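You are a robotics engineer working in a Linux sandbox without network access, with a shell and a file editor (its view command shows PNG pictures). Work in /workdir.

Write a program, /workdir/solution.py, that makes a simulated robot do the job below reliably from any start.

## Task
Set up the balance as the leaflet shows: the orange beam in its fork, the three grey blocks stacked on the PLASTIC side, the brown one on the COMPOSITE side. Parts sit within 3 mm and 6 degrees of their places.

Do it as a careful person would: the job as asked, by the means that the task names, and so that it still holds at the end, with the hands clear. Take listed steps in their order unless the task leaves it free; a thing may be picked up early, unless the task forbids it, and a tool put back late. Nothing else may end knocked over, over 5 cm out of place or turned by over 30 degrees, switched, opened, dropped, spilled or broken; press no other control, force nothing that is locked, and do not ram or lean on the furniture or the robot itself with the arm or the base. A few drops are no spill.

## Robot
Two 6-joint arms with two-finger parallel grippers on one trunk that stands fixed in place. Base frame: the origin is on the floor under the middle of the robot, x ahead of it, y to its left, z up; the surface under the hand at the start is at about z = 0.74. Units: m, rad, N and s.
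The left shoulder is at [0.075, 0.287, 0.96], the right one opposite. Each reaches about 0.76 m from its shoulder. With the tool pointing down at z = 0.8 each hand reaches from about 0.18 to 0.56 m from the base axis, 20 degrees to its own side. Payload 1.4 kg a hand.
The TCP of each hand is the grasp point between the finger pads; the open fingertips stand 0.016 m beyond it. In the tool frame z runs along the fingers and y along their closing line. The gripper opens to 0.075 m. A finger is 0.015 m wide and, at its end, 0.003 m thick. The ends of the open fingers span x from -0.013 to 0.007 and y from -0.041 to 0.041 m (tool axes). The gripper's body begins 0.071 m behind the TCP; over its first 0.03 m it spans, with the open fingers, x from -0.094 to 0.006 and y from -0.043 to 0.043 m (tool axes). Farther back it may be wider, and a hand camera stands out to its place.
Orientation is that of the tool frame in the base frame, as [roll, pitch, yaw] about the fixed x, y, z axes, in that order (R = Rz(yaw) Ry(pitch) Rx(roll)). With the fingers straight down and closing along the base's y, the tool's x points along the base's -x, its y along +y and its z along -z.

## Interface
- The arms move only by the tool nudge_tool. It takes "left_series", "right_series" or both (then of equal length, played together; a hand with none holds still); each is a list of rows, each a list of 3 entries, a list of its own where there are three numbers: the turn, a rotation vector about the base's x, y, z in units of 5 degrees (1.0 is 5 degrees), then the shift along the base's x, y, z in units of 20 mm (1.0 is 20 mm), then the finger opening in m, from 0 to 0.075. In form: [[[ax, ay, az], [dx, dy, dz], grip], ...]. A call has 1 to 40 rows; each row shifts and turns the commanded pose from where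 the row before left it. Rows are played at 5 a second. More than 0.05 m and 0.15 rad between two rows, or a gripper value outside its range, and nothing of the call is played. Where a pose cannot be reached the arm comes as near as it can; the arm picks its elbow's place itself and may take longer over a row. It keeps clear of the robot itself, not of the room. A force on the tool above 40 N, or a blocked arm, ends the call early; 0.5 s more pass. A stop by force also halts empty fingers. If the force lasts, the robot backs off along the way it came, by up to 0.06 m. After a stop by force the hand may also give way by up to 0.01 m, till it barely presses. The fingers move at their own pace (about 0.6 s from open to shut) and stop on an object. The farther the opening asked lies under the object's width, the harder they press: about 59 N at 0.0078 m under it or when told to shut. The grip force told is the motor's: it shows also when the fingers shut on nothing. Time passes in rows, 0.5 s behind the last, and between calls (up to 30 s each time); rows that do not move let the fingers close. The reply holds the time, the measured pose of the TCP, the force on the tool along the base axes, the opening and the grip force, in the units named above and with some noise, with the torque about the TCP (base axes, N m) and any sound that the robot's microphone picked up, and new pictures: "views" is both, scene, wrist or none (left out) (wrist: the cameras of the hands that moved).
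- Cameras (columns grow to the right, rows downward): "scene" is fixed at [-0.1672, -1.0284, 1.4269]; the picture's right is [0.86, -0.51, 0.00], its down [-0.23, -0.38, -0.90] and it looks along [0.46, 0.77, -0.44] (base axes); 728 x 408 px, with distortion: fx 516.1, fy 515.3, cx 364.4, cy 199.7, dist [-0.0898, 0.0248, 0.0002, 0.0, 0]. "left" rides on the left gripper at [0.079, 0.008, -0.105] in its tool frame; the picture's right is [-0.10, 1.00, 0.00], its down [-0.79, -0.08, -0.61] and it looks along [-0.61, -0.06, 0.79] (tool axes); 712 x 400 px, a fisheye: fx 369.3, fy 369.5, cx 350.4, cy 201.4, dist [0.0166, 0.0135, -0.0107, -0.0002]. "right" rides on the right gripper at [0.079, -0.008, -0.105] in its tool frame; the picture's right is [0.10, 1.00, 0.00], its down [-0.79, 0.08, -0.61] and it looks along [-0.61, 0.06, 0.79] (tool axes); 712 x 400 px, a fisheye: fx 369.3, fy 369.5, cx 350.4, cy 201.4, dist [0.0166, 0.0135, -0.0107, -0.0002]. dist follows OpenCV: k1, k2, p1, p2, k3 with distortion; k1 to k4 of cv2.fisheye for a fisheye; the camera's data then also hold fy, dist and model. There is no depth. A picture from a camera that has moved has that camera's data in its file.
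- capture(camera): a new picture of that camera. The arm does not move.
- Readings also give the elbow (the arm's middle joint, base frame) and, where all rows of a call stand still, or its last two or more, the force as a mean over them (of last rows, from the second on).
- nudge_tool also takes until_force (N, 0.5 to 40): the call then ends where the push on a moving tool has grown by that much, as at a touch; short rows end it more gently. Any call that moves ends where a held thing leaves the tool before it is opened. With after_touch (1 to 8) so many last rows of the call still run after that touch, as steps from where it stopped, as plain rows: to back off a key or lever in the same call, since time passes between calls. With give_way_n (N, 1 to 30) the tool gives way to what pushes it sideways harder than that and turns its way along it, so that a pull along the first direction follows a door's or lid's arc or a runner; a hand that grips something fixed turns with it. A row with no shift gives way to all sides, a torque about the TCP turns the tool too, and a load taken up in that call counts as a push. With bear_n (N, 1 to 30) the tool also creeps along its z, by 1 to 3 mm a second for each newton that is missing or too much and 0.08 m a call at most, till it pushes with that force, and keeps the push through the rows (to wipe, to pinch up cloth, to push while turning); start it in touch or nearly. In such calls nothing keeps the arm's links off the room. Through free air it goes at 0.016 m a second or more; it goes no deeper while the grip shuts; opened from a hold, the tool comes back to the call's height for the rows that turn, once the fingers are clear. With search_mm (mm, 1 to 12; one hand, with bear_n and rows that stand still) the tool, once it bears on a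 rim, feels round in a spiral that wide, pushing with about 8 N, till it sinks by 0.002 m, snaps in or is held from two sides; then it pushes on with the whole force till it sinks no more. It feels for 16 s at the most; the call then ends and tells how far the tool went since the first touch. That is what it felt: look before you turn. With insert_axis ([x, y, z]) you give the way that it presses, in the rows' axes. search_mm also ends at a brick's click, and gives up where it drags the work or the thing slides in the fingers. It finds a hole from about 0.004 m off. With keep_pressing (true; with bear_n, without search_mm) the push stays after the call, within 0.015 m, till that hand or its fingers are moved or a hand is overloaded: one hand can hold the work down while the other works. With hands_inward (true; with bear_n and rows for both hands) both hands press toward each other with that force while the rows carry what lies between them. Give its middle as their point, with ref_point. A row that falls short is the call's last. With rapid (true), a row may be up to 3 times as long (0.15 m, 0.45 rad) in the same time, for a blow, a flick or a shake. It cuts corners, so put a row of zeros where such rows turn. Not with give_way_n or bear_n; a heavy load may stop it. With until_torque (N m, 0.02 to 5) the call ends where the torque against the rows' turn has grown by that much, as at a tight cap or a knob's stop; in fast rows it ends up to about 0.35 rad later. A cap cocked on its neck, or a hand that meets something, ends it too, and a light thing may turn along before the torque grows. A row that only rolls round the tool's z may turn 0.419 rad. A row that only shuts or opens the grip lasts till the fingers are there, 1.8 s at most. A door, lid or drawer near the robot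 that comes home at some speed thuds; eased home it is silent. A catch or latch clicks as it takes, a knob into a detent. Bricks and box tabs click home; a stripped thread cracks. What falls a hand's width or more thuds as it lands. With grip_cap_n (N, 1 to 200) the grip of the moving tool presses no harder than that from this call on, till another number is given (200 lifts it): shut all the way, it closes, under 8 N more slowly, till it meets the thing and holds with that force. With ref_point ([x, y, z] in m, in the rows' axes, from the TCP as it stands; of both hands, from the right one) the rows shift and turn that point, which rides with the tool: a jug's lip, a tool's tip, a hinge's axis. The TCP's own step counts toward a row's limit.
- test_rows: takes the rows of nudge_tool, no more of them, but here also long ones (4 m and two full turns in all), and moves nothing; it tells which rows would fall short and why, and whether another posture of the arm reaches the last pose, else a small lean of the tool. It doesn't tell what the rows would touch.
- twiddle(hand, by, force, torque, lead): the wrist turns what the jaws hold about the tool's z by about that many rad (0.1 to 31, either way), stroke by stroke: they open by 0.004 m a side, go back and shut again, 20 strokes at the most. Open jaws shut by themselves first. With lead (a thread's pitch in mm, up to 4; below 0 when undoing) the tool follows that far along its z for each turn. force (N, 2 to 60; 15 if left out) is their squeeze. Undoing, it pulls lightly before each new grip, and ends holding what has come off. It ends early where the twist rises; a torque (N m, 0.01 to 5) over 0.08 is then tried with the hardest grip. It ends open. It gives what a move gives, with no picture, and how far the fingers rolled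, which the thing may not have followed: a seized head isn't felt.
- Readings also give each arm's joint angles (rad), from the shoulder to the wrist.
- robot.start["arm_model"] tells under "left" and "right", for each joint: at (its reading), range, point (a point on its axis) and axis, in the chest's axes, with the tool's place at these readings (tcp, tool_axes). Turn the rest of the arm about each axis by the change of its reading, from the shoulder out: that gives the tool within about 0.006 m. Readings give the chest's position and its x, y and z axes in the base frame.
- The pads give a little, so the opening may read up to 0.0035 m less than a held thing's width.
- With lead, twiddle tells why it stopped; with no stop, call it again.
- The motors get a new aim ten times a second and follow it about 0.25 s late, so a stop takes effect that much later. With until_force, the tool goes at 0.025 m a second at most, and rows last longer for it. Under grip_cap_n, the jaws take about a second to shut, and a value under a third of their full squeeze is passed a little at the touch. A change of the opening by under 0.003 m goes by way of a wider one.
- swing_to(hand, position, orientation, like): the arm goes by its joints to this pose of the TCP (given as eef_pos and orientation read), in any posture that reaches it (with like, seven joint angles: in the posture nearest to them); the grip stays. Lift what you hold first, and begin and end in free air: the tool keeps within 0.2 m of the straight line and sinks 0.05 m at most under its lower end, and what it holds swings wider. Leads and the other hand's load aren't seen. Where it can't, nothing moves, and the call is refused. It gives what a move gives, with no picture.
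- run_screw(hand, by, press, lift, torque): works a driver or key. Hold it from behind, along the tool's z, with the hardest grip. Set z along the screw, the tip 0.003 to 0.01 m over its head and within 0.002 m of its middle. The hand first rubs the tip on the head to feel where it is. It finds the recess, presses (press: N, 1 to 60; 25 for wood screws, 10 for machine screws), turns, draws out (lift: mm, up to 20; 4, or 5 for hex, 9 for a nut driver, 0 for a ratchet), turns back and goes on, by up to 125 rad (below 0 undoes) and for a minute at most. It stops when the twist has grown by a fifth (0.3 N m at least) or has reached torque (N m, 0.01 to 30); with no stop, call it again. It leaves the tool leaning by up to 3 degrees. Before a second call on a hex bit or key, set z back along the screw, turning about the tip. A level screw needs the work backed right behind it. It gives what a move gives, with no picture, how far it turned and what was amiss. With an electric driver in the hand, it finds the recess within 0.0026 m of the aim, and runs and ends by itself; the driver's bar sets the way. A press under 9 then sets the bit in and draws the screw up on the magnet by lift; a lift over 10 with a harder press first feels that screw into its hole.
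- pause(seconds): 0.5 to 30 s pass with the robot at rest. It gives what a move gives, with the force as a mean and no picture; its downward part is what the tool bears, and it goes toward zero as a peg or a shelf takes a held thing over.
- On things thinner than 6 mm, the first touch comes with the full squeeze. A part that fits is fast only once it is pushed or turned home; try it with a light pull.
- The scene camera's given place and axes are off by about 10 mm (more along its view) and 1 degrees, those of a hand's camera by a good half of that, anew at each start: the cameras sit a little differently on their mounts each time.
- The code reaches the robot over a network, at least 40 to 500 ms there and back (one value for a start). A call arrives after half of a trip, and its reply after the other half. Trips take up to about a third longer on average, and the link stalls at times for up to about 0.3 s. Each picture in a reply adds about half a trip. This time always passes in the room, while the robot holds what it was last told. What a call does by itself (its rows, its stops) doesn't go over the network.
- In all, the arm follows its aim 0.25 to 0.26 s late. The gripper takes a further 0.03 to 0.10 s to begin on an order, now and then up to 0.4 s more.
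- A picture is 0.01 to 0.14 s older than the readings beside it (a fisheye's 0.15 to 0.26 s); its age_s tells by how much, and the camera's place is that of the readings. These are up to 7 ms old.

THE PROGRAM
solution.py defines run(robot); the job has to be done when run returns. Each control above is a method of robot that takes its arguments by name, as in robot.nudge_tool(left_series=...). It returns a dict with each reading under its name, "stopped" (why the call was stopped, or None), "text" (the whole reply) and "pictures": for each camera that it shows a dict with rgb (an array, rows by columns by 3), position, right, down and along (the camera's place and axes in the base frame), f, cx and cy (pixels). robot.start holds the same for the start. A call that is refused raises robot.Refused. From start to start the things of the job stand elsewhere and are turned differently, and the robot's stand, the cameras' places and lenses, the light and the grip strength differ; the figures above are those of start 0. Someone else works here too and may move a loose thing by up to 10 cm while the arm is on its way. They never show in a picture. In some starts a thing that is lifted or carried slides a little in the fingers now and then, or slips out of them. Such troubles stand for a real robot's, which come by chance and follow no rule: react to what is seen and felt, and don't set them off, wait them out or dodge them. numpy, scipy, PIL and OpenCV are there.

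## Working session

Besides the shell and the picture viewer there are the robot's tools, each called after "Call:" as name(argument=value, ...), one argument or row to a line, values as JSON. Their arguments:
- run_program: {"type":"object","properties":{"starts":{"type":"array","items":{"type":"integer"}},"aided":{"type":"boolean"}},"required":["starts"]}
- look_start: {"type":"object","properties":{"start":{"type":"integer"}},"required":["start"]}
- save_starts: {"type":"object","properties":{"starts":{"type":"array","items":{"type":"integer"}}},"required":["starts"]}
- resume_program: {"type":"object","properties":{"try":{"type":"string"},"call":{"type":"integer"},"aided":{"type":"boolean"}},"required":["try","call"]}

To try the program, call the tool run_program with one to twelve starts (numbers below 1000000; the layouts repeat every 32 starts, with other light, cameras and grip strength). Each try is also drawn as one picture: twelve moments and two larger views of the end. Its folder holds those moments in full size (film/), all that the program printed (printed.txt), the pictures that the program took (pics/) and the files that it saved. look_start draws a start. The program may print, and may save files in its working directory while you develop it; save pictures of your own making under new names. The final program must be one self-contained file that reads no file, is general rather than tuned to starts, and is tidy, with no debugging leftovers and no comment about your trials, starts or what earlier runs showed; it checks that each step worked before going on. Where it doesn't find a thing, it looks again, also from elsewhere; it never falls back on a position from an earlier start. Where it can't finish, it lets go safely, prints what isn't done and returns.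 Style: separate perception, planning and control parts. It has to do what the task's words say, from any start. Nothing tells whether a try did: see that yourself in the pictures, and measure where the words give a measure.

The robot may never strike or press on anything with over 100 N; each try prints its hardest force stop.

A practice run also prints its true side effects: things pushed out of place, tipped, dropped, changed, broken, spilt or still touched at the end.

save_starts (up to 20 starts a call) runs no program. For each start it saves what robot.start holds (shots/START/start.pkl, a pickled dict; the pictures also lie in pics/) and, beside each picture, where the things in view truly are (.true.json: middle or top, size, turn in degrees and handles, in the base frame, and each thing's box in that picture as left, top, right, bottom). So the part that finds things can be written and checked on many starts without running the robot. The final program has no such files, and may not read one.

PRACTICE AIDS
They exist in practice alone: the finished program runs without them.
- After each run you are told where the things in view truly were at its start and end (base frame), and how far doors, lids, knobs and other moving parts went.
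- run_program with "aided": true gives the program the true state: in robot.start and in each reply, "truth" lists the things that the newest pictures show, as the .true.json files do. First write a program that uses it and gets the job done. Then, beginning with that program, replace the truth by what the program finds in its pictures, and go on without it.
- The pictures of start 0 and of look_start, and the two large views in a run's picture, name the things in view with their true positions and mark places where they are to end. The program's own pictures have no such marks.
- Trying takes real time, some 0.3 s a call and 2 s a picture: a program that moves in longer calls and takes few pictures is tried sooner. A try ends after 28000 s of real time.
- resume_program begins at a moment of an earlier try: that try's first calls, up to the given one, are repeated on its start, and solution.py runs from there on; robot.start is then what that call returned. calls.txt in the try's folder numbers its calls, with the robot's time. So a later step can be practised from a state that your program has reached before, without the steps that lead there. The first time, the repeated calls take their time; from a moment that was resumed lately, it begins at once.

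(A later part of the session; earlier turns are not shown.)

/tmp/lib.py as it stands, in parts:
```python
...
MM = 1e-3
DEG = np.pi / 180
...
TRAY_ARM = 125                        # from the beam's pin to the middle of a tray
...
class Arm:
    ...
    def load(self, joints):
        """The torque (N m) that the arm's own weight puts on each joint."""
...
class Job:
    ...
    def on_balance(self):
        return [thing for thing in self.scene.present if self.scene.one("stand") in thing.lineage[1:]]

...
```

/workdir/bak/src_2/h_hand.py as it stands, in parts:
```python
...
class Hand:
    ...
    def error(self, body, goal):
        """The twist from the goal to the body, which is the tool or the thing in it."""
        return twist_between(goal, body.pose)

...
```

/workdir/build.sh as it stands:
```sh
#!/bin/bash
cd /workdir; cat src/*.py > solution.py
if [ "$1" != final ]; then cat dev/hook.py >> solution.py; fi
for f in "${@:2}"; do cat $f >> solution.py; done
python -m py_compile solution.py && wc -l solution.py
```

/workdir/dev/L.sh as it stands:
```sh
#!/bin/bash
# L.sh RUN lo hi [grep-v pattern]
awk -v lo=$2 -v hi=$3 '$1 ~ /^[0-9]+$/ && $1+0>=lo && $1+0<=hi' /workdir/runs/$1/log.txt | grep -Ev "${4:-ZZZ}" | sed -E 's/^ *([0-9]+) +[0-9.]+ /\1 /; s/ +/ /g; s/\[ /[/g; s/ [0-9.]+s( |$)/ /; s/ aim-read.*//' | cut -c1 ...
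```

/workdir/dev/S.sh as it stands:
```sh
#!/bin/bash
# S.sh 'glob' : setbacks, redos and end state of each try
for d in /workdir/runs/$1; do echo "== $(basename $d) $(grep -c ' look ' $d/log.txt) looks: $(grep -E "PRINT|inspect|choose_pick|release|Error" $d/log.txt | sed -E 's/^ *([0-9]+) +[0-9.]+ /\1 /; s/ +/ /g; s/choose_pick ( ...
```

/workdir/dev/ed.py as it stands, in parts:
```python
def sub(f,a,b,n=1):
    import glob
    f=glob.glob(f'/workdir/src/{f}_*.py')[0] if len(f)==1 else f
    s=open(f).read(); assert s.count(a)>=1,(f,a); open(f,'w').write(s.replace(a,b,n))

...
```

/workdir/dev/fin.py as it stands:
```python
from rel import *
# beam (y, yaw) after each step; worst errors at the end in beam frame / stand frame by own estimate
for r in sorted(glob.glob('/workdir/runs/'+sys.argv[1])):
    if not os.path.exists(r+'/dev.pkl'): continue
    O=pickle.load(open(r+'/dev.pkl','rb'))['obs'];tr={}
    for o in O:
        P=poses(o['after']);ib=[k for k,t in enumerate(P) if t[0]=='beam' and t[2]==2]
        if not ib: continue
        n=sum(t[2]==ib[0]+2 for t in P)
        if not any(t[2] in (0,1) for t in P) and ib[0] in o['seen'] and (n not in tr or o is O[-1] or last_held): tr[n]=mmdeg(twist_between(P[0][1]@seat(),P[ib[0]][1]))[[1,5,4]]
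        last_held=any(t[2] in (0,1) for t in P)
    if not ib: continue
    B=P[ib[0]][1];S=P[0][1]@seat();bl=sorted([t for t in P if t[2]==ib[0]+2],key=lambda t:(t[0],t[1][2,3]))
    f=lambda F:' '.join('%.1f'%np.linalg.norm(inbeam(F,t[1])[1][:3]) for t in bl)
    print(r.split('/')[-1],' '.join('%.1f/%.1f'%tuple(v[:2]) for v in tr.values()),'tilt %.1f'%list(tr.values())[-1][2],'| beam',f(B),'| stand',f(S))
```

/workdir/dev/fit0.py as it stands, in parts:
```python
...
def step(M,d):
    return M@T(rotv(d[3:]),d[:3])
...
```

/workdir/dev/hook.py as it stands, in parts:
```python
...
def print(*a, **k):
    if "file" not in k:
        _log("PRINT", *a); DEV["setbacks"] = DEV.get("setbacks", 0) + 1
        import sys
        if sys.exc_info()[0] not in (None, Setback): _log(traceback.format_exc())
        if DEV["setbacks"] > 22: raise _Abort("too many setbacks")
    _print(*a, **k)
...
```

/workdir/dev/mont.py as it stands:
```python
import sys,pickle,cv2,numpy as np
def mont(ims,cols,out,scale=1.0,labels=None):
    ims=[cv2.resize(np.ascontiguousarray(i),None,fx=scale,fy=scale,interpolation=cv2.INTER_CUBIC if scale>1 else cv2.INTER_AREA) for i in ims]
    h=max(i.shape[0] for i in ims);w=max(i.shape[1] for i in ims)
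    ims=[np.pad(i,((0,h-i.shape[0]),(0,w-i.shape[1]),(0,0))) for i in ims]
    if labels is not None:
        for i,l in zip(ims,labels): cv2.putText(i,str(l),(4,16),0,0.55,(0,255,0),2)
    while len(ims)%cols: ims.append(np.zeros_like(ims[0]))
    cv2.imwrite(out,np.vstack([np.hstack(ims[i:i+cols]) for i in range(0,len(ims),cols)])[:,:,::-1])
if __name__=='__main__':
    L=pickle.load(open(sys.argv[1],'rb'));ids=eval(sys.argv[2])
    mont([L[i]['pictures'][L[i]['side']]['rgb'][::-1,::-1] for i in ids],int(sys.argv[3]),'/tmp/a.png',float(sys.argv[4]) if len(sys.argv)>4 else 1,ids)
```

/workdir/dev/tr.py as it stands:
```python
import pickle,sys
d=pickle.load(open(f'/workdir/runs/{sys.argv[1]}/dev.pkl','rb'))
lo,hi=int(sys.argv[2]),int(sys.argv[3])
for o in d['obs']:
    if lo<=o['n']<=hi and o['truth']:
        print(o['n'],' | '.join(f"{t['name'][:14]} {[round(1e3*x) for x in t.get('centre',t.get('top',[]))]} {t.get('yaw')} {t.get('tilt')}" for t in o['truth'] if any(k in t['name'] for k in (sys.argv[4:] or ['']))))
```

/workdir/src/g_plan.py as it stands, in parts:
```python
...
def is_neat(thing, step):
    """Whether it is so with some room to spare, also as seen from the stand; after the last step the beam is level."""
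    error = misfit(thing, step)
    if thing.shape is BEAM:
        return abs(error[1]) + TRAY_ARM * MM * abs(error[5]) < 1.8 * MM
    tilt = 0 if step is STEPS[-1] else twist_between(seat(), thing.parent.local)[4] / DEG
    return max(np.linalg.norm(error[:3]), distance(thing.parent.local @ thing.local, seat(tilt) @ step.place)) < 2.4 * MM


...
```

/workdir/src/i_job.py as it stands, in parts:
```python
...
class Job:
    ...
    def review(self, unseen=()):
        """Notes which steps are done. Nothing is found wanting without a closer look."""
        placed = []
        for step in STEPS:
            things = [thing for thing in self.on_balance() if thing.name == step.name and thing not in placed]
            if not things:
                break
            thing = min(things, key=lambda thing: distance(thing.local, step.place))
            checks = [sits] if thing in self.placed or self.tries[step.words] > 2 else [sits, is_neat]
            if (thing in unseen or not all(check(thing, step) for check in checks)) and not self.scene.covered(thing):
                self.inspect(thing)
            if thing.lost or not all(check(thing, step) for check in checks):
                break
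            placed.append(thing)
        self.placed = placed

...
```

```bash
cd /workdir/dev && export OMP_NUM_THREADS=1 && cat > d4.py <<'EOF'
import pickle,glob,numpy as np,sys
out=[]
for r in sorted(glob.glob('/workdir/runs/01[6789]*')):
    try: O=pickle.load(open(r+'/dev.pkl','rb'))['obs']
    except Exception: continue
    ns=[];last=None
    for o in O:
        lost=[t[0] for t in o['before']['things'] if t[3]]
        if not lost: continue
        cam=np.array(o['pic']['position'])
        for t in o['truth'] or []:
            nm={'plast':'grey','compo':'brown','orang':'beam'}.get(t['name'][:5])
            if nm in lost and (t['tilt']>5) and np.linalg.norm(cam-t['centre'])<0.42 and t['box'][2]-t['box'][0]>30: ns.append((o['n'],nm,t['tilt']))
    if ns: print(r.split('/')[-1],len(ns),ns[:14])
EOF
python d4.py
```

```text
Traceback (most recent call last):
  File "/workdir/dev/d4.py", line 13, in <module>
    if nm in lost and (t['tilt']>5) and np.linalg.norm(cam-t['centre'])<0.42 and t['box'][2]-t['box'][0]>30: ns.append((o['n'],nm,t['tilt']))
                                                                                 ~^^^^^^^
KeyError: 'box'
```

```bash
cd /workdir/dev && export OMP_NUM_THREADS=1 && sed -i "s/ and t\['box'\]\[2\]-t\['box'\]\[0\]>30//" d4.py && python d4.py | sed "s/[(),']//g"
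```

```text
018_start20 304 [60 brown 164 62 brown 164 64 brown 164 66 brown 164 71 brown 164 73 brown 164 75 brown 164 77 brown 164 79 brown 164 81 brown 164 102 brown 164 104 brown 164 106 brown 164 108 brown 164]
019_start0 51 [135 brown 43 138 brown 43 141 brown 43 145 brown 43 149 brown 43 152 brown 43 156 brown 43 160 brown 43 167 brown 43 183 brown 43 186 brown 43 190 brown 43 194 brown 43 197 brown 43]
019_start13 4 [105 brown 20 108 brown 20 111 brown 20 114 brown 20]
019_start14 43 [120 beam 7 123 beam 7 127 beam 7 130 beam 7 134 beam 7 137 beam 7 141 beam 7 148 beam 7 168 beam 7 172 beam 7 175 beam 7 179 beam 7 182 beam 7 186 beam 7]
019_start20 9 [88 brown 20 91 brown 20 125 brown 18 128 brown 18 163 brown 16 166 brown 16 169 brown 16 186 brown 19 189 brown 19]
019_start23 9 [83 brown 16 87 brown 16 154 grey 7 157 grey 7 160 grey 7 163 grey 7 181 grey 7 184 grey 7 187 grey 7]
019_start5 14 [132 brown 22 135 brown 22 138 brown 22 141 brown 22 144 brown 22 148 brown 22 152 brown 22 156 brown 22 168 brown 22 182 brown 22 185 brown 22 188 brown 22 191 brown 22 195 brown 22]
```

```bash
cd /workdir/dev && export OMP_NUM_THREADS=1 && cat > D.sh <<'EOF'
#!/bin/bash
cd /workdir/dev; export OMP_NUM_THREADS=1
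python d2.py 018_start20:60,62,64,66,71,73,75 019_start0:135,138,141,145,149,152,156,160,167 019_start13:105,108,111,114 019_start23:83,87,154,157,160,163,181,184,187 > /tmp/D1.txt &
python d2.py 019_start14:120,123,127,130,134,137,141 019_start20:88,91,125,128,163,166,169,186,189 019_start5:132,135,138,141,144,148,152,156,168 > /tmp/D2.txt; wait
cat /tmp/D1.txt /tmp/D2.txt | sed -E "s/01[0-9]_start//; s/\[[^]]*\] //; s/missing \[[^]]*\]/-/; s/ sh[0-9.]+//g; s/FOUND (..)[a-z]*/\1/g; s/tilt //g" | tr '\n' ';'
EOF
chmod +x D.sh; ./D.sh; cat dbg.py | head -30
```

```text
20 60 8s le e272 0/0 m0.93 FALSE!!! - ;20 62 8s - ;20 64 10s br e2 17/164 m1.00 gr e1 0/0 m0.91;20 66 9s - ;20 71 8s - (0.72 e16 brown);20 73 10s br e3 17/164 m1.00 gr e1 0/0 m0.98;20 75 9s - ;0 135 8s - ;0 138 8s - (0.81 e11 brown) (0.75 e11 None);0 141 9s gr e3 6/0 m0.95 - ;0 145 8s gr e1 0/0 m0.91 br e1 42/43 m0.93;0 149 7s - ;0 152 7s br e2 43/43 m0.95;0 156 7s - (0.76 e17 brown);0 160 8s - ;0 167 6s - ;13 105 8s - (0.59 e19 brown);13 108 7s br e1 18/20 m1.00;13 111 7s br e1 17/20 m1.00;13 114 8s br e0 19/20 m1.00;23 83 8s - ;23 87 8s br e1 16/16 m0.95;23 154 8s - (0.76 e14 None) (0.57 e23 grey);23 157 8s - (1.00 e15 grey) (0.93 e3 grey);23 160 7s gr e2 13/7 m0.93;23 163 2s gr e7 0/7 m0.84;23 181 8s - (0.64 e13 None) (0.62 e20 None);23 184 8s - (0.99 e18 grey) (0.98 e18 grey);23 187 2s gr e6 0/7 m0.82;14 120 4s - ;14 123 5s be e1 7/7 m0.99;14 127 5s - (0.40 e18 beam);14 130 5s be e1 7/7 m0.97;14 134 5s be e1 7/7 m1.00;14 137 5s - (0.58 e4 beam) (0.47 e20 beam);14 141 4s - (0.38 e17 beam);20 88 8s - (0.56 e18 brown);20 91 9s br e0 18/20 m1.00;20 125 8s - (0.46 e23 brown);20 128 8s br e1 18/18 m0.99;20 163 8s - (0.24 e15 brown);20 166 7s br e3 24/16 m0.98;20 169 8s br e1 17/16 m0.95;20 186 8s - (0.51 e19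 brown) (0.14 e18 brown);20 189 7s br e1 18/19 m0.99;5 132 7s - (0.46 e17 brown);5 135 7s br e3 20/22 m1.00;5 138 8s br e1 18/22 m1.00;5 141 8s - (0.69 e12 None) (0.00 e17 None);5 144 8s br e1 21/22 m1.00;5 148 7s - (0.74 e23 brown) (0.74 e22 brown);5 152 8s - (0.00 e17 None);5 156 9s br e2 21/22 m0.99;5 168 8s - (0.00 e17 None);import sys,pickle,glob,os,time
sys.path.insert(0,'/workdir/dev')
from mont import mont
import numpy as np,cv2
np.set_printoptions(precision=2,suppress=True,linewidth=200)
G={}
def load(upto='z'):
    names=[n for n in sorted(os.listdir('/workdir/src')) if n[0]<=upto]
    src=''.join(open(f'/workdir/src/{n}').read() for n in names);open('/tmp/lib.py','w').write(src)
    exec(compile(src,'/tmp/lib.py','exec'),G);return G
def overlay(view,bodies,z=2,crop=None,gamma=0.8,reach=2):
    im=cv2.resize(np.clip(255*(view.rgb.clip(0)/255.)**gamma,0,255).astype(np.uint8),None,fx=z,fy=z,interpolation=cv2.INTER_CUBIC);U=[]
    for b in bodies:
        idx,_,u,n,_=G['visible_edges'](view,b,bodies);lk=b.shape.look[idx]
        if not len(idx): continue
        f,w=view.edges(u,n,lk,reach);ok=((w>0)&(np.abs(f)<1)).any(1)
        u=(u+.5)*z-.5
        if crop is b or (isinstance(crop,list) and b in crop): U.append(u)
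        for p,ok in zip(u,ok): cv2.circle(im,(int(p[0]*16),int(p[1]*16)),int(6+3*z),(0,255,0) if ok else (255,0,255),-1,cv2.LINE_AA,4)
    if U:
        U=np.vstack(U);a=np.maximum(U.min(0)-20,0).astype(int);b=(U.max(0)+20).astype(int);im=im[a[1]:b[1],a[0]:b[0]]
    return im[::-1,::-1]
def campose(pic):
    from scipy.spatial.transform import Rotation
    M=np.eye(4);M[:3,:3]=Rotation.from_matrix(np.array([pic['right'],pic['down'],pic['along']]).T).as_matrix();M[:3,3]=pic['position'];return M
def toolpose(r,side):
    from scipy.spatial.transform import Rotation
    M=np.eye(4);M[:3,:3]=Rotation.from_euler('xyz',r[side+'_orientation']).as_matrix();M[:3,3]=r[side+'_eef_pos'];return M
def mmdeg(t): return np.r_[t[:3]*1e3,np.degrees(t[3:])]
```

```bash
cd /workdir && python - <<'EOF'
import sys; sys.path.insert(0,'/workdir/dev')
from ed import *
sub('g_plan',"return abs(error[1]) + TRAY_ARM * MM * abs(error[5]) < 1.8 * MM","return abs(error[1]) < 0.85 * MM and abs(error[5]) < 0.7 * DEG")
sub('i_job',"""            checks = [sits] if thing in self.placed or self.tries[step.words] > 2 else [sits, is_neat]
""","""            settled = thing in self.placed and len(self.on_balance()) > 1
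            checks = [sits] if settled or self.tries[step.words] > 2 else [sits, is_neat]
""")
EOF
cat dev/ed.py; ./build.sh dev
```

```text
def sub(f,a,b,n=1):
    import glob
    f=glob.glob(f'/workdir/src/{f}_*.py')[0] if len(f)==1 else f
    s=open(f).read(); assert s.count(a)>=1,(f,a); open(f,'w').write(s.replace(a,b,n))

def cut(f,a,b,new=''):
    import glob
    f=glob.glob(f'/workdir/src/{f}_*.py')[0];s=open(f).read();i=s.index(a);j=s.index(b,i) if b else len(s);old=s[i:j];open(f,'w').write(s[:i]+new+s[j:]);return old
1936 solution.py
Traceback (most recent call last):
  File "<stdin>", line 3, in <module>
  File "/workdir/dev/ed.py", line 4, in sub
    s=open(f).read(); assert s.count(a)>=1,(f,a); open(f,'w').write(s.replace(a,b,n))
      ~~~~^^^
FileNotFoundError: [Errno 2] No such file or directory: 'g_plan'
```

```bash
cd /workdir && python - <<'EOF'
import sys; sys.path.insert(0,'/workdir/dev')
from ed import *
sub('g',"return abs(error[1]) + TRAY_ARM * MM * abs(error[5]) < 1.8 * MM","return abs(error[1]) < 0.85 * MM and abs(error[5]) < 0.7 * DEG")
sub('i',"""            checks = [sits] if thing in self.placed or self.tries[step.words] > 2 else [sits, is_neat]
""","""            settled = thing in self.placed and len(self.on_balance()) > 1
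            checks = [sits] if settled or self.tries[step.words] > 2 else [sits, is_neat]
""")
EOF
./build.sh dev
```

```text
1937 solution.py
```

Call:
run_program(
  starts=[38,43,47,48,49,51,53,54,57,58,59,60],
  aided=true,
)

```text
start 38: the program ran to its end; ended at 457 s after 234 calls; force stops 0; side effects: none; picture: runs/020_start38/film.png
truly, at the start (base frame, m): orange beam middle [0.605, 0.388, 0.781], turned 143.0 degrees; plastic block middle [0.497, -0.133, 0.75], turned 23.0 degrees; plastic block middle [0.539, -0.429, 0.75], turned 28.0 degrees; plastic block middle [0.478, 0.134, 0.75], turned 169.0 degrees; composite block middle [0.483, -0.011, 0.75], turned 157.0 degrees; vice jaw middle [0.232, -0.73, 0.95], slid to -0.0 (shut 0.0, open 0.08); vice screw bar middle [0.158, -0.73, 0.926], turned to -0.0 degrees (shut 0.0, open 200.0)
truly, at the end (base frame, m): orange beam middle [0.627, 0.04, 0.807], turned 90.0 degrees; plastic block middle [0.626, 0.164, 0.8], turned 90.0 degrees; plastic block middle [0.628, 0.165, 0.82], turned 90.0 degrees; plastic block middle [0.627, 0.165, 0.78], turned -90.0 degrees; composite block middle [0.627, -0.085, 0.78], turned 90.0 degrees; vice jaw middle [0.232, -0.73, 0.95], slid to -0.0 (shut 0.0, open 0.08); vice screw bar middle [0.158, -0.73, 0.926], turned to -0.0 degrees (shut 0.0, open 200.0)
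truly, parts that move: vice jaw slides from 0 (shut) to 80 (open) mm: -0 at the start, -0 to -0 on the way, -0 at the end; vice screw bar turns from 0 (shut) to 200 (open) degrees: -0 at the start, -0 to -0 on the way, -0 at the end
calls 234 time 456.7 placed 5

start 43: the program ran to its end; ended at 432 s after 180 calls; force stops 0; side effects: none; picture: runs/020_start43/film.png
truly, at the start (base frame, m): orange beam middle [0.556, 0.371, 0.781], turned -147.0 degrees; plastic block middle [0.388, -0.099, 0.75], turned -96.0 degrees; plastic block middle [0.482, -0.38, 0.75], turned -29.0 degrees; plastic block middle [0.41, 0.167, 0.75], turned 173.0 degrees; composite block middle [0.414, -0.253, 0.75], turned 112.0 degrees; balance stand middle [0.527, 0.04, 0.796], turned -90.0 degrees; balance leaflet middle [0.646, -0.345, 0.873], turned -90.0 degrees
truly, at the end (base frame, m): orange beam middle [0.527, 0.04, 0.807], turned 90.0 degrees; plastic block middle [0.528, 0.165, 0.8], turned -90.0 degrees; plastic block middle [0.528, 0.165, 0.82], turned -90.0 degrees; plastic block middle [0.527, 0.166, 0.78], turned -90.0 degrees; composite block middle [0.527, -0.085, 0.78], turned 90.0 degrees; vice jaw middle [0.132, -0.73, 0.95], slid to -0.0 (shut 0.0, open 0.08); balance leaflet middle [0.646, -0.345, 0.873], turned -90.0 degrees
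truly, parts that move: vice jaw slides from 0 (shut) to 80 (open) mm: -0 at the start, -0 to -0 on the way, -0 at the end; vice screw bar turns from 0 (shut) to 200 (open) degrees: -0 at the start, -0 to -0 on the way, -0 at the end
Setback: the left camera does not show the beam where it should be.
calls 180 time 432.3 placed 5

start 47: the program ran to its end; ended at 400 s after 183 calls; force stops 0; side effects: none; picture: runs/020_start47/film.png
truly, at the start (base frame, m): orange beam middle [0.551, 0.414, 0.781], turned -13.0 degrees; plastic block middle [0.399, 0.014, 0.75], turned 172.0 degrees; plastic block middle [0.444, -0.281, 0.75], turned -49.0 degrees; plastic block middle [0.392, 0.22, 0.75], turned 137.0 degrees; composite block middle [0.368, -0.174, 0.75], turned 93.0 degrees; balance stand middle [0.527, 0.09, 0.796], turned -90.0 degrees
truly, at the end (base frame, m): orange beam middle [0.526, 0.09, 0.807], turned -90.0 degrees; plastic block middle [0.527, 0.215, 0.8], turned -90.0 degrees; plastic block middle [0.527, 0.215, 0.82], turned 90.0 degrees; plastic block middle [0.527, 0.215, 0.78], turned 90.0 degrees; composite block middle [0.525, -0.036, 0.78], turned 90.0 degrees; vice jaw middle [0.132, -0.68, 0.95], slid to -0.0 (shut 0.0, open 0.08); vice screw bar middle [0.058, -0.68, 0.926], turned to -0.0 degrees (shut 0.0, open 200.0); balance leaflet middle [0.646, -0.295, 0.873], turned -90.0 degrees
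truly, parts that move: vice jaw slides from 0 (shut) to 80 (open) mm: -0 at the start, -0 to -0 on the way, -0 at the end; vice screw bar turns from 0 (shut) to 200 (open) degrees: -0 at the start, -0 to -0 on the way, -0 at the end
calls 183 time 400.4 placed 5

start 48: the program ran to its end; ended at 589 s after 316 calls; force stops 0; side effects: none; picture: runs/020_start48/film.png
truly, at the start (base frame, m): orange beam middle [0.6, 0.394, 0.781], turned 115.0 degrees; plastic block middle [0.4, -0.184, 0.75], turned -119.0 degrees; plastic block middle [0.379, -0.089, 0.75], turned 92.0 degrees; plastic block middle [0.395, 0.183, 0.75], turned -36.0 degrees; composite block middle [0.45, -0.396, 0.75], turned 101.0 degrees; balance stand middle [0.527, 0.04, 0.796], turned -90.0 degrees; balance leaflet middle [0.646, -0.345, 0.873], turned -90.0 degrees
truly, at the end (base frame, m): orange beam middle [0.528, 0.04, 0.807], turned 89.0 degrees; plastic block middle [0.528, 0.164, 0.8], turned -90.0 degrees; plastic block middle [0.53, 0.166, 0.82], turned 90.0 degrees; plastic block middle [0.53, 0.165, 0.78], turned -91.0 degrees; composite block middle [0.525, -0.085, 0.78], turned 90.0 degrees; vice jaw middle [0.132, -0.73, 0.95], slid to -0.0 (shut 0.0, open 0.08); balance leaflet middle [0.646, -0.345, 0.873], turned -90.0 degrees
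truly, parts that move: vice jaw slides from 0 (shut) to 80 (open) mm: -0 at the start, -0 to -0 on the way, -0 at the end
Setback: the grey has been moved.
Setback: the left arm was stopped (stopped in row 9 (left hand): the held thing left the tool; the commanded pose is now the measured one).
calls 316 time 589.3 placed 5

start 49: the program ran to its end; ended at 474 s after 211 calls; force stops 0; side effects: none; picture: runs/020_start49/film.png
truly, at the start (base frame, m): orange beam middle [0.669, 0.408, 0.781], turned 139.0 degrees; plastic block middle [0.581, -0.42, 0.75], turned 37.0 degrees; plastic block middle [0.467, -0.429, 0.75], turned -141.0 degrees; plastic block middle [0.482, 0.068, 0.75], turned 31.0 degrees; composite block middle [0.552, -0.271, 0.75], turned 71.0 degrees; vice jaw middle [0.232, -0.68, 0.95], slid to -0.0 (shut 0.0, open 0.08); vice screw bar middle [0.158, -0.68, 0.926], turned to -0.0 degrees (shut 0.0, open 200.0); balance stand middle [0.627, 0.09, 0.796], turned -90.0 degrees
truly, at the end (base frame, m): orange beam middle [0.628, 0.09, 0.807], turned 90.0 degrees; plastic block middle [0.627, 0.214, 0.8], turned 90.0 degrees; plastic block middle [0.627, 0.215, 0.82], turned 90.0 degrees; plastic block middle [0.627, 0.214, 0.78], turned 90.0 degrees; composite block middle [0.627, -0.035, 0.78], turned 91.0 degrees; vice jaw middle [0.232, -0.68, 0.95], slid to -0.0 (shut 0.0, open 0.08); vice screw bar middle [0.158, -0.68, 0.926], turned to -0.0 degrees (shut 0.0, open 200.0)
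truly, parts that move: vice jaw slides from 0 (shut) to 80 (open) mm: -0 at the start, -0 to -0 on the way, -0 at the end; vice screw bar turns from 0 (shut) to 200 (open) degrees: -0 at the start, -0 to -0 on the way, -0 at the end
calls 211 time 474.4 placed 5

start 51: the program ran to its end; ended at 377 s after 174 calls; force stops 0; side effects: none; picture: runs/020_start51/film.png
truly, at the start (base frame, m): orange beam middle [0.61, 0.408, 0.781], turned 143.0 degrees; plastic block middle [0.49, -0.103, 0.75], turned 46.0 degrees; plastic block middle [0.549, -0.368, 0.75], turned 141.0 degrees; plastic block middle [0.511, 0.016, 0.75], turned -32.0 degrees; composite block middle [0.5, -0.246, 0.75], turned 57.0 degrees; vice jaw middle [0.232, -0.73, 0.95], slid to -0.0 (shut 0.0, open 0.08); vice screw bar middle [0.158, -0.73, 0.926], turned to -0.0 degrees (shut 0.0, open 200.0)
truly, at the end (base frame, m): orange beam middle [0.627, 0.04, 0.807], turned 90.0 degrees; plastic block middle [0.627, 0.165, 0.801], turned 90.0 degrees; plastic block middle [0.628, 0.164, 0.821], turned 90.0 degrees; plastic block middle [0.627, 0.165, 0.781], turned 90.0 degrees; composite block middle [0.627, -0.085, 0.779], turned 90.0 degrees; vice jaw middle [0.232, -0.73, 0.95], slid to -0.0 (shut 0.0, open 0.08)
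truly, parts that move: vice jaw slides from 0 (shut) to 80 (open) mm: -0 at the start, -0 to -0 on the way, -0 at the end; vice screw bar turns from 0 (shut) to 200 (open) degrees: -0 at the start, -0 to -0 on the way, -0 at the end
calls 174 time 377.2 placed 5

start 53: the program ran to its end; ended at 704 s after 291 calls; force stops 0; side effects: none; picture: runs/020_start53/film.png
truly, at the start (base frame, m): orange beam middle [0.609, 0.302, 0.781], turned 10.0 degrees; plastic block middle [0.436, -0.038, 0.75], turned -123.0 degrees; plastic block middle [0.451, -0.371, 0.75], turned 104.0 degrees; plastic block middle [0.437, 0.088, 0.75], turned 14.0 degrees; composite block middle [0.455, -0.197, 0.75], turned -115.0 degrees; balance leaflet middle [0.644, -0.349, 0.873], turned -89.0 degrees; balance stand middle [0.577, 0.04, 0.796], turned -90.0 degrees
truly, at the end (base frame, m): orange beam middle [0.577, 0.04, 0.807], turned -90.0 degrees; plastic block middle [0.577, 0.164, 0.8], turned -90.0 degrees; plastic block middle [0.578, 0.166, 0.82], turned 90.0 degrees; plastic block middle [0.578, 0.165, 0.78], turned 90.0 degrees; composite block middle [0.576, -0.085, 0.78], turned -90.0 degrees; vice jaw middle [0.182, -0.73, 0.95], slid to -0.0 (shut 0.0, open 0.08); vice screw bar middle [0.108, -0.73, 0.926], turned to -0.0 degrees (shut 0.0, open 200.0); balance leaflet middle [0.644, -0.349, 0.873], turned -89.0 degrees
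truly, parts that move: vice jaw slides from 0 (shut) to 80 (open) mm: -0 at the start, -0 to -0 on the way, -0 at the end; vice screw bar turns from 0 (shut) to 200 (open) degrees: -0 at the start, -0 to -0 on the way, -0 at the end
Setback: the right camera does not show the brown where it should be.
Setback: the right arm was stopped (stopped in row 8 (right hand): the held thing left the tool; the commanded pose is now the measured one).
Setback: the right arm was stopped (stopped in row 14 (right hand): the held thing left the tool; the commanded pose is now the measured one).
Setback: the right arm was stopped (stopped in row 8 (right hand): the held thing left the tool; the commanded pose is now the measured one).
calls 291 time 703.7 placed 5

start 54: the program ran to its end; ended at 360 s after 176 calls; force stops 0; side effects: none; picture: runs/020_start54/film.png
truly, at the start (base frame, m): orange beam middle [0.549, 0.264, 0.781], turned 169.0 degrees; plastic block middle [0.373, -0.068, 0.75], turned 177.0 degrees; plastic block middle [0.399, -0.241, 0.75], turned 146.0 degrees; plastic block middle [0.393, 0.058, 0.75], turned 133.0 degrees; composite block middle [0.429, -0.464, 0.75], turned -64.0 degrees; balance stand middle [0.527, -0.01, 0.796], turned -90.0 degrees
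truly, at the end (base frame, m): orange beam middle [0.527, -0.01, 0.807], turned 90.0 degrees; plastic block middle [0.527, 0.115, 0.8], turned -90.0 degrees; plastic block middle [0.527, 0.116, 0.82], turned 91.0 degrees; plastic block middle [0.527, 0.115, 0.78], turned 90.0 degrees; composite block middle [0.526, -0.135, 0.78], turned -90.0 degrees; balance leaflet middle [0.646, -0.395, 0.873], turned -90.0 degrees; vice jaw middle [0.132, -0.78, 0.95], slid to -0.0 (shut 0.0, open 0.08)
truly, parts that move: vice jaw slides from 0 (shut) to 80 (open) mm: -0 at the start, -0 to -0 on the way, -0 at the end; vice screw bar turns from 0 (shut) to 200 (open) degrees: -0 at the start, -0 to -0 on the way, -0 at the end
Setback: the grey would not go to its place.
calls 176 time 360.4 placed 5

start 57: the program ran to its end; ended at 511 s after 233 calls; force stops 0; side effects: none; picture: runs/020_start57/film.png
truly, at the start (base frame, m): orange beam middle [0.7, 0.364, 0.781], turned -79.0 degrees; plastic block middle [0.579, -0.299, 0.75], turned 70.0 degrees; plastic block middle [0.537, -0.499, 0.75], turned -21.0 degrees; plastic block middle [0.495, 0.283, 0.75], turned 14.0 degrees; composite block middle [0.465, -0.095, 0.75], turned -119.0 degrees; balance stand middle [0.627, -0.01, 0.796], turned -90.0 degrees
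truly, at the end (base frame, m): orange beam middle [0.626, -0.01, 0.807], turned -90.0 degrees; plastic block middle [0.626, 0.115, 0.8], turned 90.0 degrees; plastic block middle [0.627, 0.114, 0.82], turned 89.0 degrees; plastic block middle [0.627, 0.114, 0.78], turned 90.0 degrees; composite block middle [0.625, -0.134, 0.78], turned -90.0 degrees; vice jaw middle [0.232, -0.78, 0.95], slid to -0.0 (shut 0.0, open 0.08)
truly, parts that move: vice jaw slides from 0 (shut) to 80 (open) mm: -0 at the start, -0 to -0 on the way, -0 at the end; vice screw bar turns from 0 (shut) to 200 (open) degrees: -0 at the start, -0 to -0 on the way, -0 at the end
calls 233 time 510.8 placed 5

start 58: the program ran to its end; ended at 470 s after 205 calls; force stops 0; side effects: none; picture: runs/020_start58/film.png
truly, at the start (base frame, m): orange beam middle [0.565, 0.295, 0.781], turned -37.0 degrees; plastic block middle [0.528, -0.262, 0.75], turned 97.0 degrees; plastic block middle [0.488, -0.452, 0.75], turned -141.0 degrees; plastic block middle [0.442, 0.075, 0.75], turned -42.0 degrees; composite block middle [0.417, -0.206, 0.75], turned -25.0 degrees; vice jaw middle [0.182, -0.78, 0.95], slid to -0.0 (shut 0.0, open 0.08); vice screw bar middle [0.108, -0.78, 0.926], turned to -0.0 degrees (shut 0.0, open 200.0)
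truly, at the end (base frame, m): orange beam middle [0.578, -0.01, 0.807], turned -90.0 degrees; plastic block middle [0.577, 0.115, 0.799], turned 90.0 degrees; plastic block middle [0.577, 0.114, 0.819], turned -90.0 degrees; plastic block middle [0.577, 0.115, 0.779], turned -90.0 degrees; composite block middle [0.577, -0.135, 0.781], turned -90.0 degrees; vice jaw middle [0.182, -0.78, 0.95], slid to -0.0 (shut 0.0, open 0.08); balance leaflet middle [0.696, -0.395, 0.873], turned -90.0 degrees
truly, parts that move: vice jaw slides from 0 (shut) to 80 (open) mm: -0 at the start, -0 to -0 on the way, -0 at the end; vice screw bar turns from 0 (shut) to 200 (open) degrees: -0 at the start, -0 to -0 on the way, -0 at the end
calls 205 time 469.8 placed 5

start 59: the program ran to its end; ended at 477 s after 225 calls; force stops 0; side effects: none; picture: runs/020_start59/film.png
truly, at the start (base frame, m): orange beam middle [0.482, 0.4, 0.781], turned 146.0 degrees; plastic block middle [0.473, -0.217, 0.75], turned -175.0 degrees; plastic block middle [0.42, -0.329, 0.75], turned -175.0 degrees; plastic block middle [0.411, 0.044, 0.75], turned 175.0 degrees; composite block middle [0.374, -0.129, 0.75], turned -121.0 degrees; balance stand middle [0.527, 0.04, 0.796], turned -90.0 degrees; balance leaflet middle [0.646, -0.345, 0.873], turned -90.0 degrees
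truly, at the end (base frame, m): orange beam middle [0.527, 0.04, 0.807], turned 90.0 degrees; plastic block middle [0.529, 0.165, 0.799], turned -90.0 degrees; plastic block middle [0.528, 0.166, 0.819], turned -90.0 degrees; plastic block middle [0.526, 0.165, 0.779], turned -90.0 degrees; composite block middle [0.526, -0.085, 0.781], turned -90.0 degrees; vice jaw middle [0.132, -0.73, 0.95], slid to -0.0 (shut 0.0, open 0.08); balance leaflet middle [0.646, -0.345, 0.873], turned -90.0 degrees
truly, parts that move: vice jaw slides from 0 (shut) to 80 (open) mm: -0 at the start, -0 to -0 on the way, -0 at the end; vice screw bar turns from 0 (shut) to 200 (open) degrees: -0 at the start, -0 to -0 on the way, -0 at the end
Setback: the left camera does not show the beam where it should be.
Setback: the right arm was stopped (stopped in row 9 (right hand): the held thing left the tool; the commanded pose is now the measured one).
calls 225 time 476.9 placed 5

start 60: the program ran to its end; ended at 484 s after 175 calls; force stops 0; side effects: none; picture: runs/020_start60/film.png
truly, at the start (base frame, m): orange beam middle [0.493, 0.301, 0.781], turned 15.0 degrees; plastic block middle [0.404, -0.154, 0.75], turned -113.0 degrees; plastic block middle [0.461, -0.521, 0.75], turned -130.0 degrees; plastic block middle [0.384, 0.046, 0.75], turned 4.0 degrees; composite block middle [0.466, -0.41, 0.75], turned -7.0 degrees; balance leaflet middle [0.646, -0.395, 0.873], turned -90.0 degrees; balance stand middle [0.527, -0.01, 0.796], turned -90.0 degrees
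truly, at the end (base frame, m): orange beam middle [0.527, -0.01, 0.807], turned -90.0 degrees; plastic block middle [0.526, 0.115, 0.8], turned -90.0 degrees; plastic block middle [0.527, 0.116, 0.82], turned -89.0 degrees; plastic block middle [0.527, 0.114, 0.78], turned 90.0 degrees; composite block middle [0.527, -0.134, 0.78], turned 90.0 degrees; balance leaflet middle [0.644, -0.39, 0.873], turned -93.0 degrees; vice jaw middle [0.132, -0.78, 0.95], slid to -0.0 (shut 0.0, open 0.08)
truly, parts that move: vice jaw slides from 0 (shut) to 80 (open) mm: -0 at the start, -0 to -0 on the way, -0 at the end
Setback: the left camera does not show the beam where it should be.
calls 175 time 483.5 placed 5
```

```bash
cd /workdir; dev/S.sh '020*'; cd dev; python fin.py '020*'; cd ..; python dev/tr.py 020_start60 0 400 leaflet | awk 'NF>1{k=$4$5$6$7; if(k!=p)print; p=k}'
```

```text
== 020_start38 83 looks:  18l4be+ 43?be 46l4be+ 74?be 77r0br+ 113l0gr+ 142l0gr+ 174r0gr_ 199l0gr+ 230?gr
== 020_start43 69 looks:  18l1be 36 ! left camera does not show the beam.+ 51r0br+ 76l0gr+ 105l0gr+ 127r2gr_ 148l0gr+ 176?gr
== 020_start47 69 looks:  18l1be+ 49r0br+ 77l0gr+ 102l0gr+ 124r0gr_ 146l0gr+ 179?gr
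== 020_start48 120 looks:  18l12be+ 42r0br+ 75l0gr+ 106l0gr 116 ! grey has been moved. 118l0gr+ 143l9gr+ 173l0gr 186 ! left SLIP 189?gr 192l0gr+ 222l9gr+ 260l0gr_ 283l0gr+ 312?gr
== 020_start49 81 looks:  18l12be+ 41r0br+ 71l0gr+ 101r0gr_ 124l0gr+ 151r0gr_ 174l0gr+ 207?gr
== 020_start51 69 looks:  18l4be+ 42?be 45r0br+ 70l0gr+ 97l0gr+ 120r0gr_ 142l0gr+ 170?gr
== 020_start53 107 looks:  18l0be_ 37l12be+ 64?be 67r3be+ 99?be 102r0br 108 ! right camera does not show the brown. 110?be 113r0br+ 138l0gr+ 164l0gr+ 185r0gr 197 ! right SLIP 200r0gr 214 ! right SLIP 217r0gr 226 ! right SLIP 229r0gr_ 248l0gr+ 287?gr
== 020_start54 65 looks:  18l9be+ 51r0br+ 76l0gr 101 ! grey would not go to its place.+ 122l0gr+ 145r1gr+ 172?gr
== 020_start57 85 looks:  18l4be+ 45r0br+ 81l1gr+ 117r0gr_ 137l0gr+ 171r2gr_ 199l1gr+ 229?gr
== 020_start58 77 looks:  18l4be+ 43r0br+ 69l0gr+ 96r0gr_ 116l0gr+ 145r0gr_ 169l0gr+ 201?gr
== 020_start59 85 looks:  18l1be 24 ! left camera does not show the beam. 26l1be+ 58r0br 70 ! right SLIP 76r0br+ 112l0gr+ 145l1gr+ 167?gr 170r0gr_ 190l0gr+ 221?gr
== 020_start60 67 looks:  18l9be 24 ! left camera does not show the beam. 26l9be+ 51r0br+ 89l0gr+ 115l0gr+ 136r1gr+ 171?gr
020_start38 3.2/-0.4 0.2/0.2 -0.0/-0.3 0.1/0.1 -0.2/-0.3 tilt -0.1 | beam 0.4 1.3 1.8 0.8 | stand 1.1 0.8 1.2 0.6
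020_start43 0.4/-0.2 0.1/0.3 0.1/0.0 -0.0/0.0 0.1/0.1 tilt 0.0 | beam 1.0 2.1 0.8 0.3 | stand 0.9 2.2 0.8 0.8
020_start47 -0.8/-0.1 -0.7/0.1 -0.9/-0.3 -1.1/-0.3 -0.9/-0.2 tilt 0.2 | beam 1.5 0.9 1.7 0.8 | stand 2.6 1.5 2.3 1.4
020_start48 0.3/0.1 0.1/-0.4 0.2/-0.4 0.2/-0.9 0.0/-0.7 tilt -0.0 | beam 1.1 0.8 2.1 1.1 | stand 2.5 1.0 1.5 2.2
020_start49 0.5/0.0 0.4/-0.3 0.3/0.2 -0.3/0.2 0.3/0.2 tilt -0.1 | beam 1.1 1.2 0.8 0.3 | stand 0.7 1.2 0.7 0.4
020_start51 2.1/-0.5 0.0/-0.1 0.1/-0.1 0.4/-0.4 0.1/-0.2 tilt 0.5 | beam 0.8 1.0 0.7 0.4 | stand 1.3 1.2 1.7 1.3
020_start53 -1.0/-0.1 0.1/-0.1 -0.0/-0.4 -0.4/-0.6 -0.2/-0.3 tilt -0.0 | beam 1.2 1.0 2.2 1.5 | stand 1.9 0.4 1.5 1.7
020_start54 0.1/-0.1 -0.2/0.3 -0.5/-0.4 -0.7/-0.4 -0.7/-0.0 tilt 0.5 | beam 0.4 1.0 0.9 0.5 | stand 0.8 1.8 2.2 1.8
020_start57 -0.3/0.5 -1.7/0.1 0.1/-1.0 -1.1/-0.6 -1.9/-0.3 tilt -0.1 | beam 0.9 0.6 1.2 1.7 | stand 3.2 0.9 2.3 0.6
020_start58 0.4/0.2 0.6/0.2 0.5/0.2 0.8/-0.2 0.6/-0.1 tilt -0.4 | beam 1.4 1.1 1.5 1.2 | stand 1.0 1.4 1.1 1.3
020_start59 -0.7/-0.3 -0.1/0.4 -0.2/-0.2 -0.2/-0.2 -0.2/-0.0 tilt -0.3 | beam 1.2 1.2 2.1 1.6 | stand 1.6 1.4 2.1 1.8
020_start60 -0.1/-0.1 -0.3/0.0 -0.3/0.1 -0.5/0.0 -0.0/0.3 tilt 0.2 | beam 0.9 1.1 2.1 0.7 | stand 1.2 1.5 2.6 1.3
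6 balance leafle [646, -395, 873] -90.0 0
```

```bash
cd /workdir && python dev/tr.py 020_start60 0 400 leaflet | awk 'NF>1' | cut -c1-60 | tr '\n' ';'; echo; dev/L.sh 020_start60 16 32 "route"; echo; dev/L.sh 020_start59 18 30 route; echo; dev/L.sh 020_start43 28 40 route
```

```text
6 balance leafle [646, -395, 873] -90.0 0;8 balance leafle [646, -395, 873] -90.0 0;10 balance leafle [646, -395, 873] -90.0 0;13 balance leafle [646, -395, 873] -90.0 0;15 balance leafle [646, -395, 873] -90.0 0;21 balance leafle [646, -395, 873] -90.0 0;23 balance leafle [646, -395, 873] -90.0 0;24 balance leafle [646, -395, 873] -90.0 0;26 balance leafle [646, -395, 873] -90.0 0;29 balance leafle [646, -395, 873] -90.0 0;31 balance leafle [646, -395, 873] -90.0 0;33 balance leafle [646, -395, 873] -90.0 0;36 balance leafle [646, -395, 873] -90.0 0;39 balance leafle [646, -395, 873] -90.0 0;41 balance leafle [646, -395, 873] -90.0 0;44 balance leafle [646, -395, 873] -90.0 0;46 balance leafle [646, -395, 873] -90.0 0;48 balance leafle [646, -395, 873] -90.0 0;51 balance leafle [646, -395, 873] -90.0 0;55 balance leafle [646, -395, 873] -90.0 0;57 balance leafle [646, -395, 873] -90.0 0;59 balance leafle [646, -395, 873] -90.0 0;62 balance leafle [646, -395, 873] -90.0 0;64 balance leafle [646, -395, 873] -90.0 0;67 balance leafle [646, -395, 873] -90.0 0;71 balance leafle [646, -395, 873] -90.0 0;74 balance leafle [646, -395, 873] -90.0 0;77 balance leafle [646, -395, 873] -90.0 0;80 balance leafle [646, -395, 873] -90.0 0;82 balance leafle [646, -395, 873] -90.0 0;84 balance leafle [646, -395, 873] -90.0 0;86 balance leafle [646, -395, 873] -90.0 0;89 balance leafle [646, -395, 873] -90.0 0;93 balance leafle [646, -395, 873] -90.0 0;95 balance leafle [646, -395, 873] -90.0 0;98 balance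 leafle [646, -395, 873] -90.0 0;101 balance leafle [646, -395, 873] -90.0 0;103 balance leafle [646, -395, 873] -90.0 0;105 balance leafle [646, -395, 873] -90.0 0;107 balance leafle [646, -395, 873] -90.0 0;110 balance leafle [646, -395, 873] -90.0 0;112 balance leafle [646, -395, 873] -90.0 0;115 balance leafle [646, -395, 873] -90.0 0;118 balance leafle [646, -395, 873] -90.0 0;120 balance leafle [646, -395, 873] -90.0 0;122 balance leafle [646, -395, 873] -90.0 0;125 balance leafle [646, -395, 873] -90.0 0;127 balance leafle [646, -395, 873] -90.0 0;129 balance leafle [646, -395, 873] -90.0 0;131 balance leafle [646, -395, 873] -90.0 0;133 balance leafle [646, -395, 873] -90.0 0;136 balance leafle [646, -395, 873] -90.0 0;140 balance leafle [646, -395, 873] -90.0 0;142 balance leafle [646, -395, 873] -90.0 0;144 balance leafle [646, -395, 873] -90.0 0;147 balance leafle [646, -395, 873] -90.0 0;
16 move [0.8 0.4 -0. -0.3 0.1 0.3]
17 look r [-0.1 0.1 -1.2 0.1 -0.1 -0. ] st:1.00/279 be:1.00/415 gr:0.94/186 gr:0.78/142 gr:1.00/186 br:0.99/186 
18 move [-0.6 -2. -0.6 0.4 -0.1 -0. ]
18 fetch the beam in its fork
18 choose_pick left beam at [491.1 278.7 812. ] grasp 9 turned 0 
21 look l [1.8 -0.2 -1.7 0.5 0.3 -0.1] st:0.90/316 be:1.00/243 
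22 move [0.7 0.1 -0.3 0. -0.1 -0.1]
23 look l [-0.2 0. -0.8 0. 0. -0.1] st:0.97/215 be:1.00/209 
24 look l [0.1 0.1 0.7 0.1 0.1 0. ] st:0.97/215 be:1.00/209 
24 PRINT Setback: the left camera does not show the beam where it should be.
24 recover
25 move [0.7 -0.1 1.6 -0.1 0.2 0. ]
26 look l [0.5 -0.1 0.1 -0. -0.1 -0. ] st:0.92/274 be:1.00/207 
26 review 0 placed 
26 fetch the beam in its fork
26 choose_pick left beam at [461.2 216.1 812. ] grasp 9 turned 0 
29 look l [-0.2 0.8 0.7 -0.2 -0.1 0. ] st:0.93/489 be:1.00/245 
30 move [2. 0.6 -0.6 -0.3 0.6 0.3]
31 look l [-0.7 -0.2 0.3 0. -0.1 0. ] st:0.95/461 gr:1.00/73 be:1.00/253 
31 align True [0.9 0.9 -0.1 -0.2 0.2 0.1] 
32 move [1.2 1.5 0.8 -0.3 -0.1 0.3]

18 move [0.3 -0.8 -0.9 0.5 0.1 -0.3]
18 fetch the beam in its fork
18 choose_pick left beam at [472.1 433.3 812. ] grasp 1 turned 180 
21 look l [0.4 0. 1.6 0.1 -0.3 -0.2] st:0.96/456 gr:0.98/186 be:1.00/218 
22 move [1.1 -1.4 1.1 0.4 0. 0.1]
23 look l [-0.6 -0. -0.5 0. 0.2 -0.1] st:0.92/530 gr:0.98/186 be:0.94/246 
24 look l [0.2 0. -0.6 -0.1 -0. 0. ] st:0.93/532 gr:0.98/186 be:0.94/246 
24 PRINT Setback: the left camera does not show the beam where it should be.
24 recover
25 move [-0.4 1.1 1.9 0.2 0.1 -0.1]
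26 look l [1. -0.5 0.3 0. 0. -0. ] st:0.92/570 gr:1.00/186 be:0.93/213 
26 review 0 placed 
26 fetch the beam in its fork
26 choose_pick left beam at [428.3 373.9 812. ] grasp 1 turned 180 
29 look l [0.3 0.6 0.5 0. 0.1 -0. ] st:0.96/522 gr:0.98/186 be:1.00/207 
30 move [-1.6 -0. -0.5 -0.3 -0.1 0.3]

28 move [1.1 -0.6 0.1 0.1 0.1 0.2]
29 look l [0.1 -0. 0.2 -0. -0. 0. ] be:0.91/204 
29 align True [1.1 -0.4 0.4 0.5 0.5 0.2] 
29 take left beam 
30 shut 9.6 
31 move [0.5 -0. 0.8 -0.1 0.1 -0.1]
32 look l [0. -0. -0. -0. -0. -0.] be:0.98/141 inhand [1.2 0.1 0.1 0.1 0.7 0.1]
32 deliver left the beam in its fork
35 look l [0.6 1. -0.5 -0.3 0.4 0.2] st:0.90/334 be?:0.56/157 gr:0.93/160 br:0.95/88 
36 look l [-0. 0. -0.2 -0. -0. 0.1] st:0.87/334 be?:0.55/158 gr:0.91/160 br:0.97/88 
36 PRINT Setback: the left camera does not show the beam where it should be.
36 recover
37 deliver left the beam in its fork
39 look l [-0.6 0.5 -1.2 -0.1 0.1 0. ] st:0.98/337 be:0.99/140 gr:0.91/186 br:1.00/106 inhand [1. -0.1 -1.3 -0.1 -6.1 0.1]
40 move [-0. -0.3 0.6 0.3 0.3 0.2]
```

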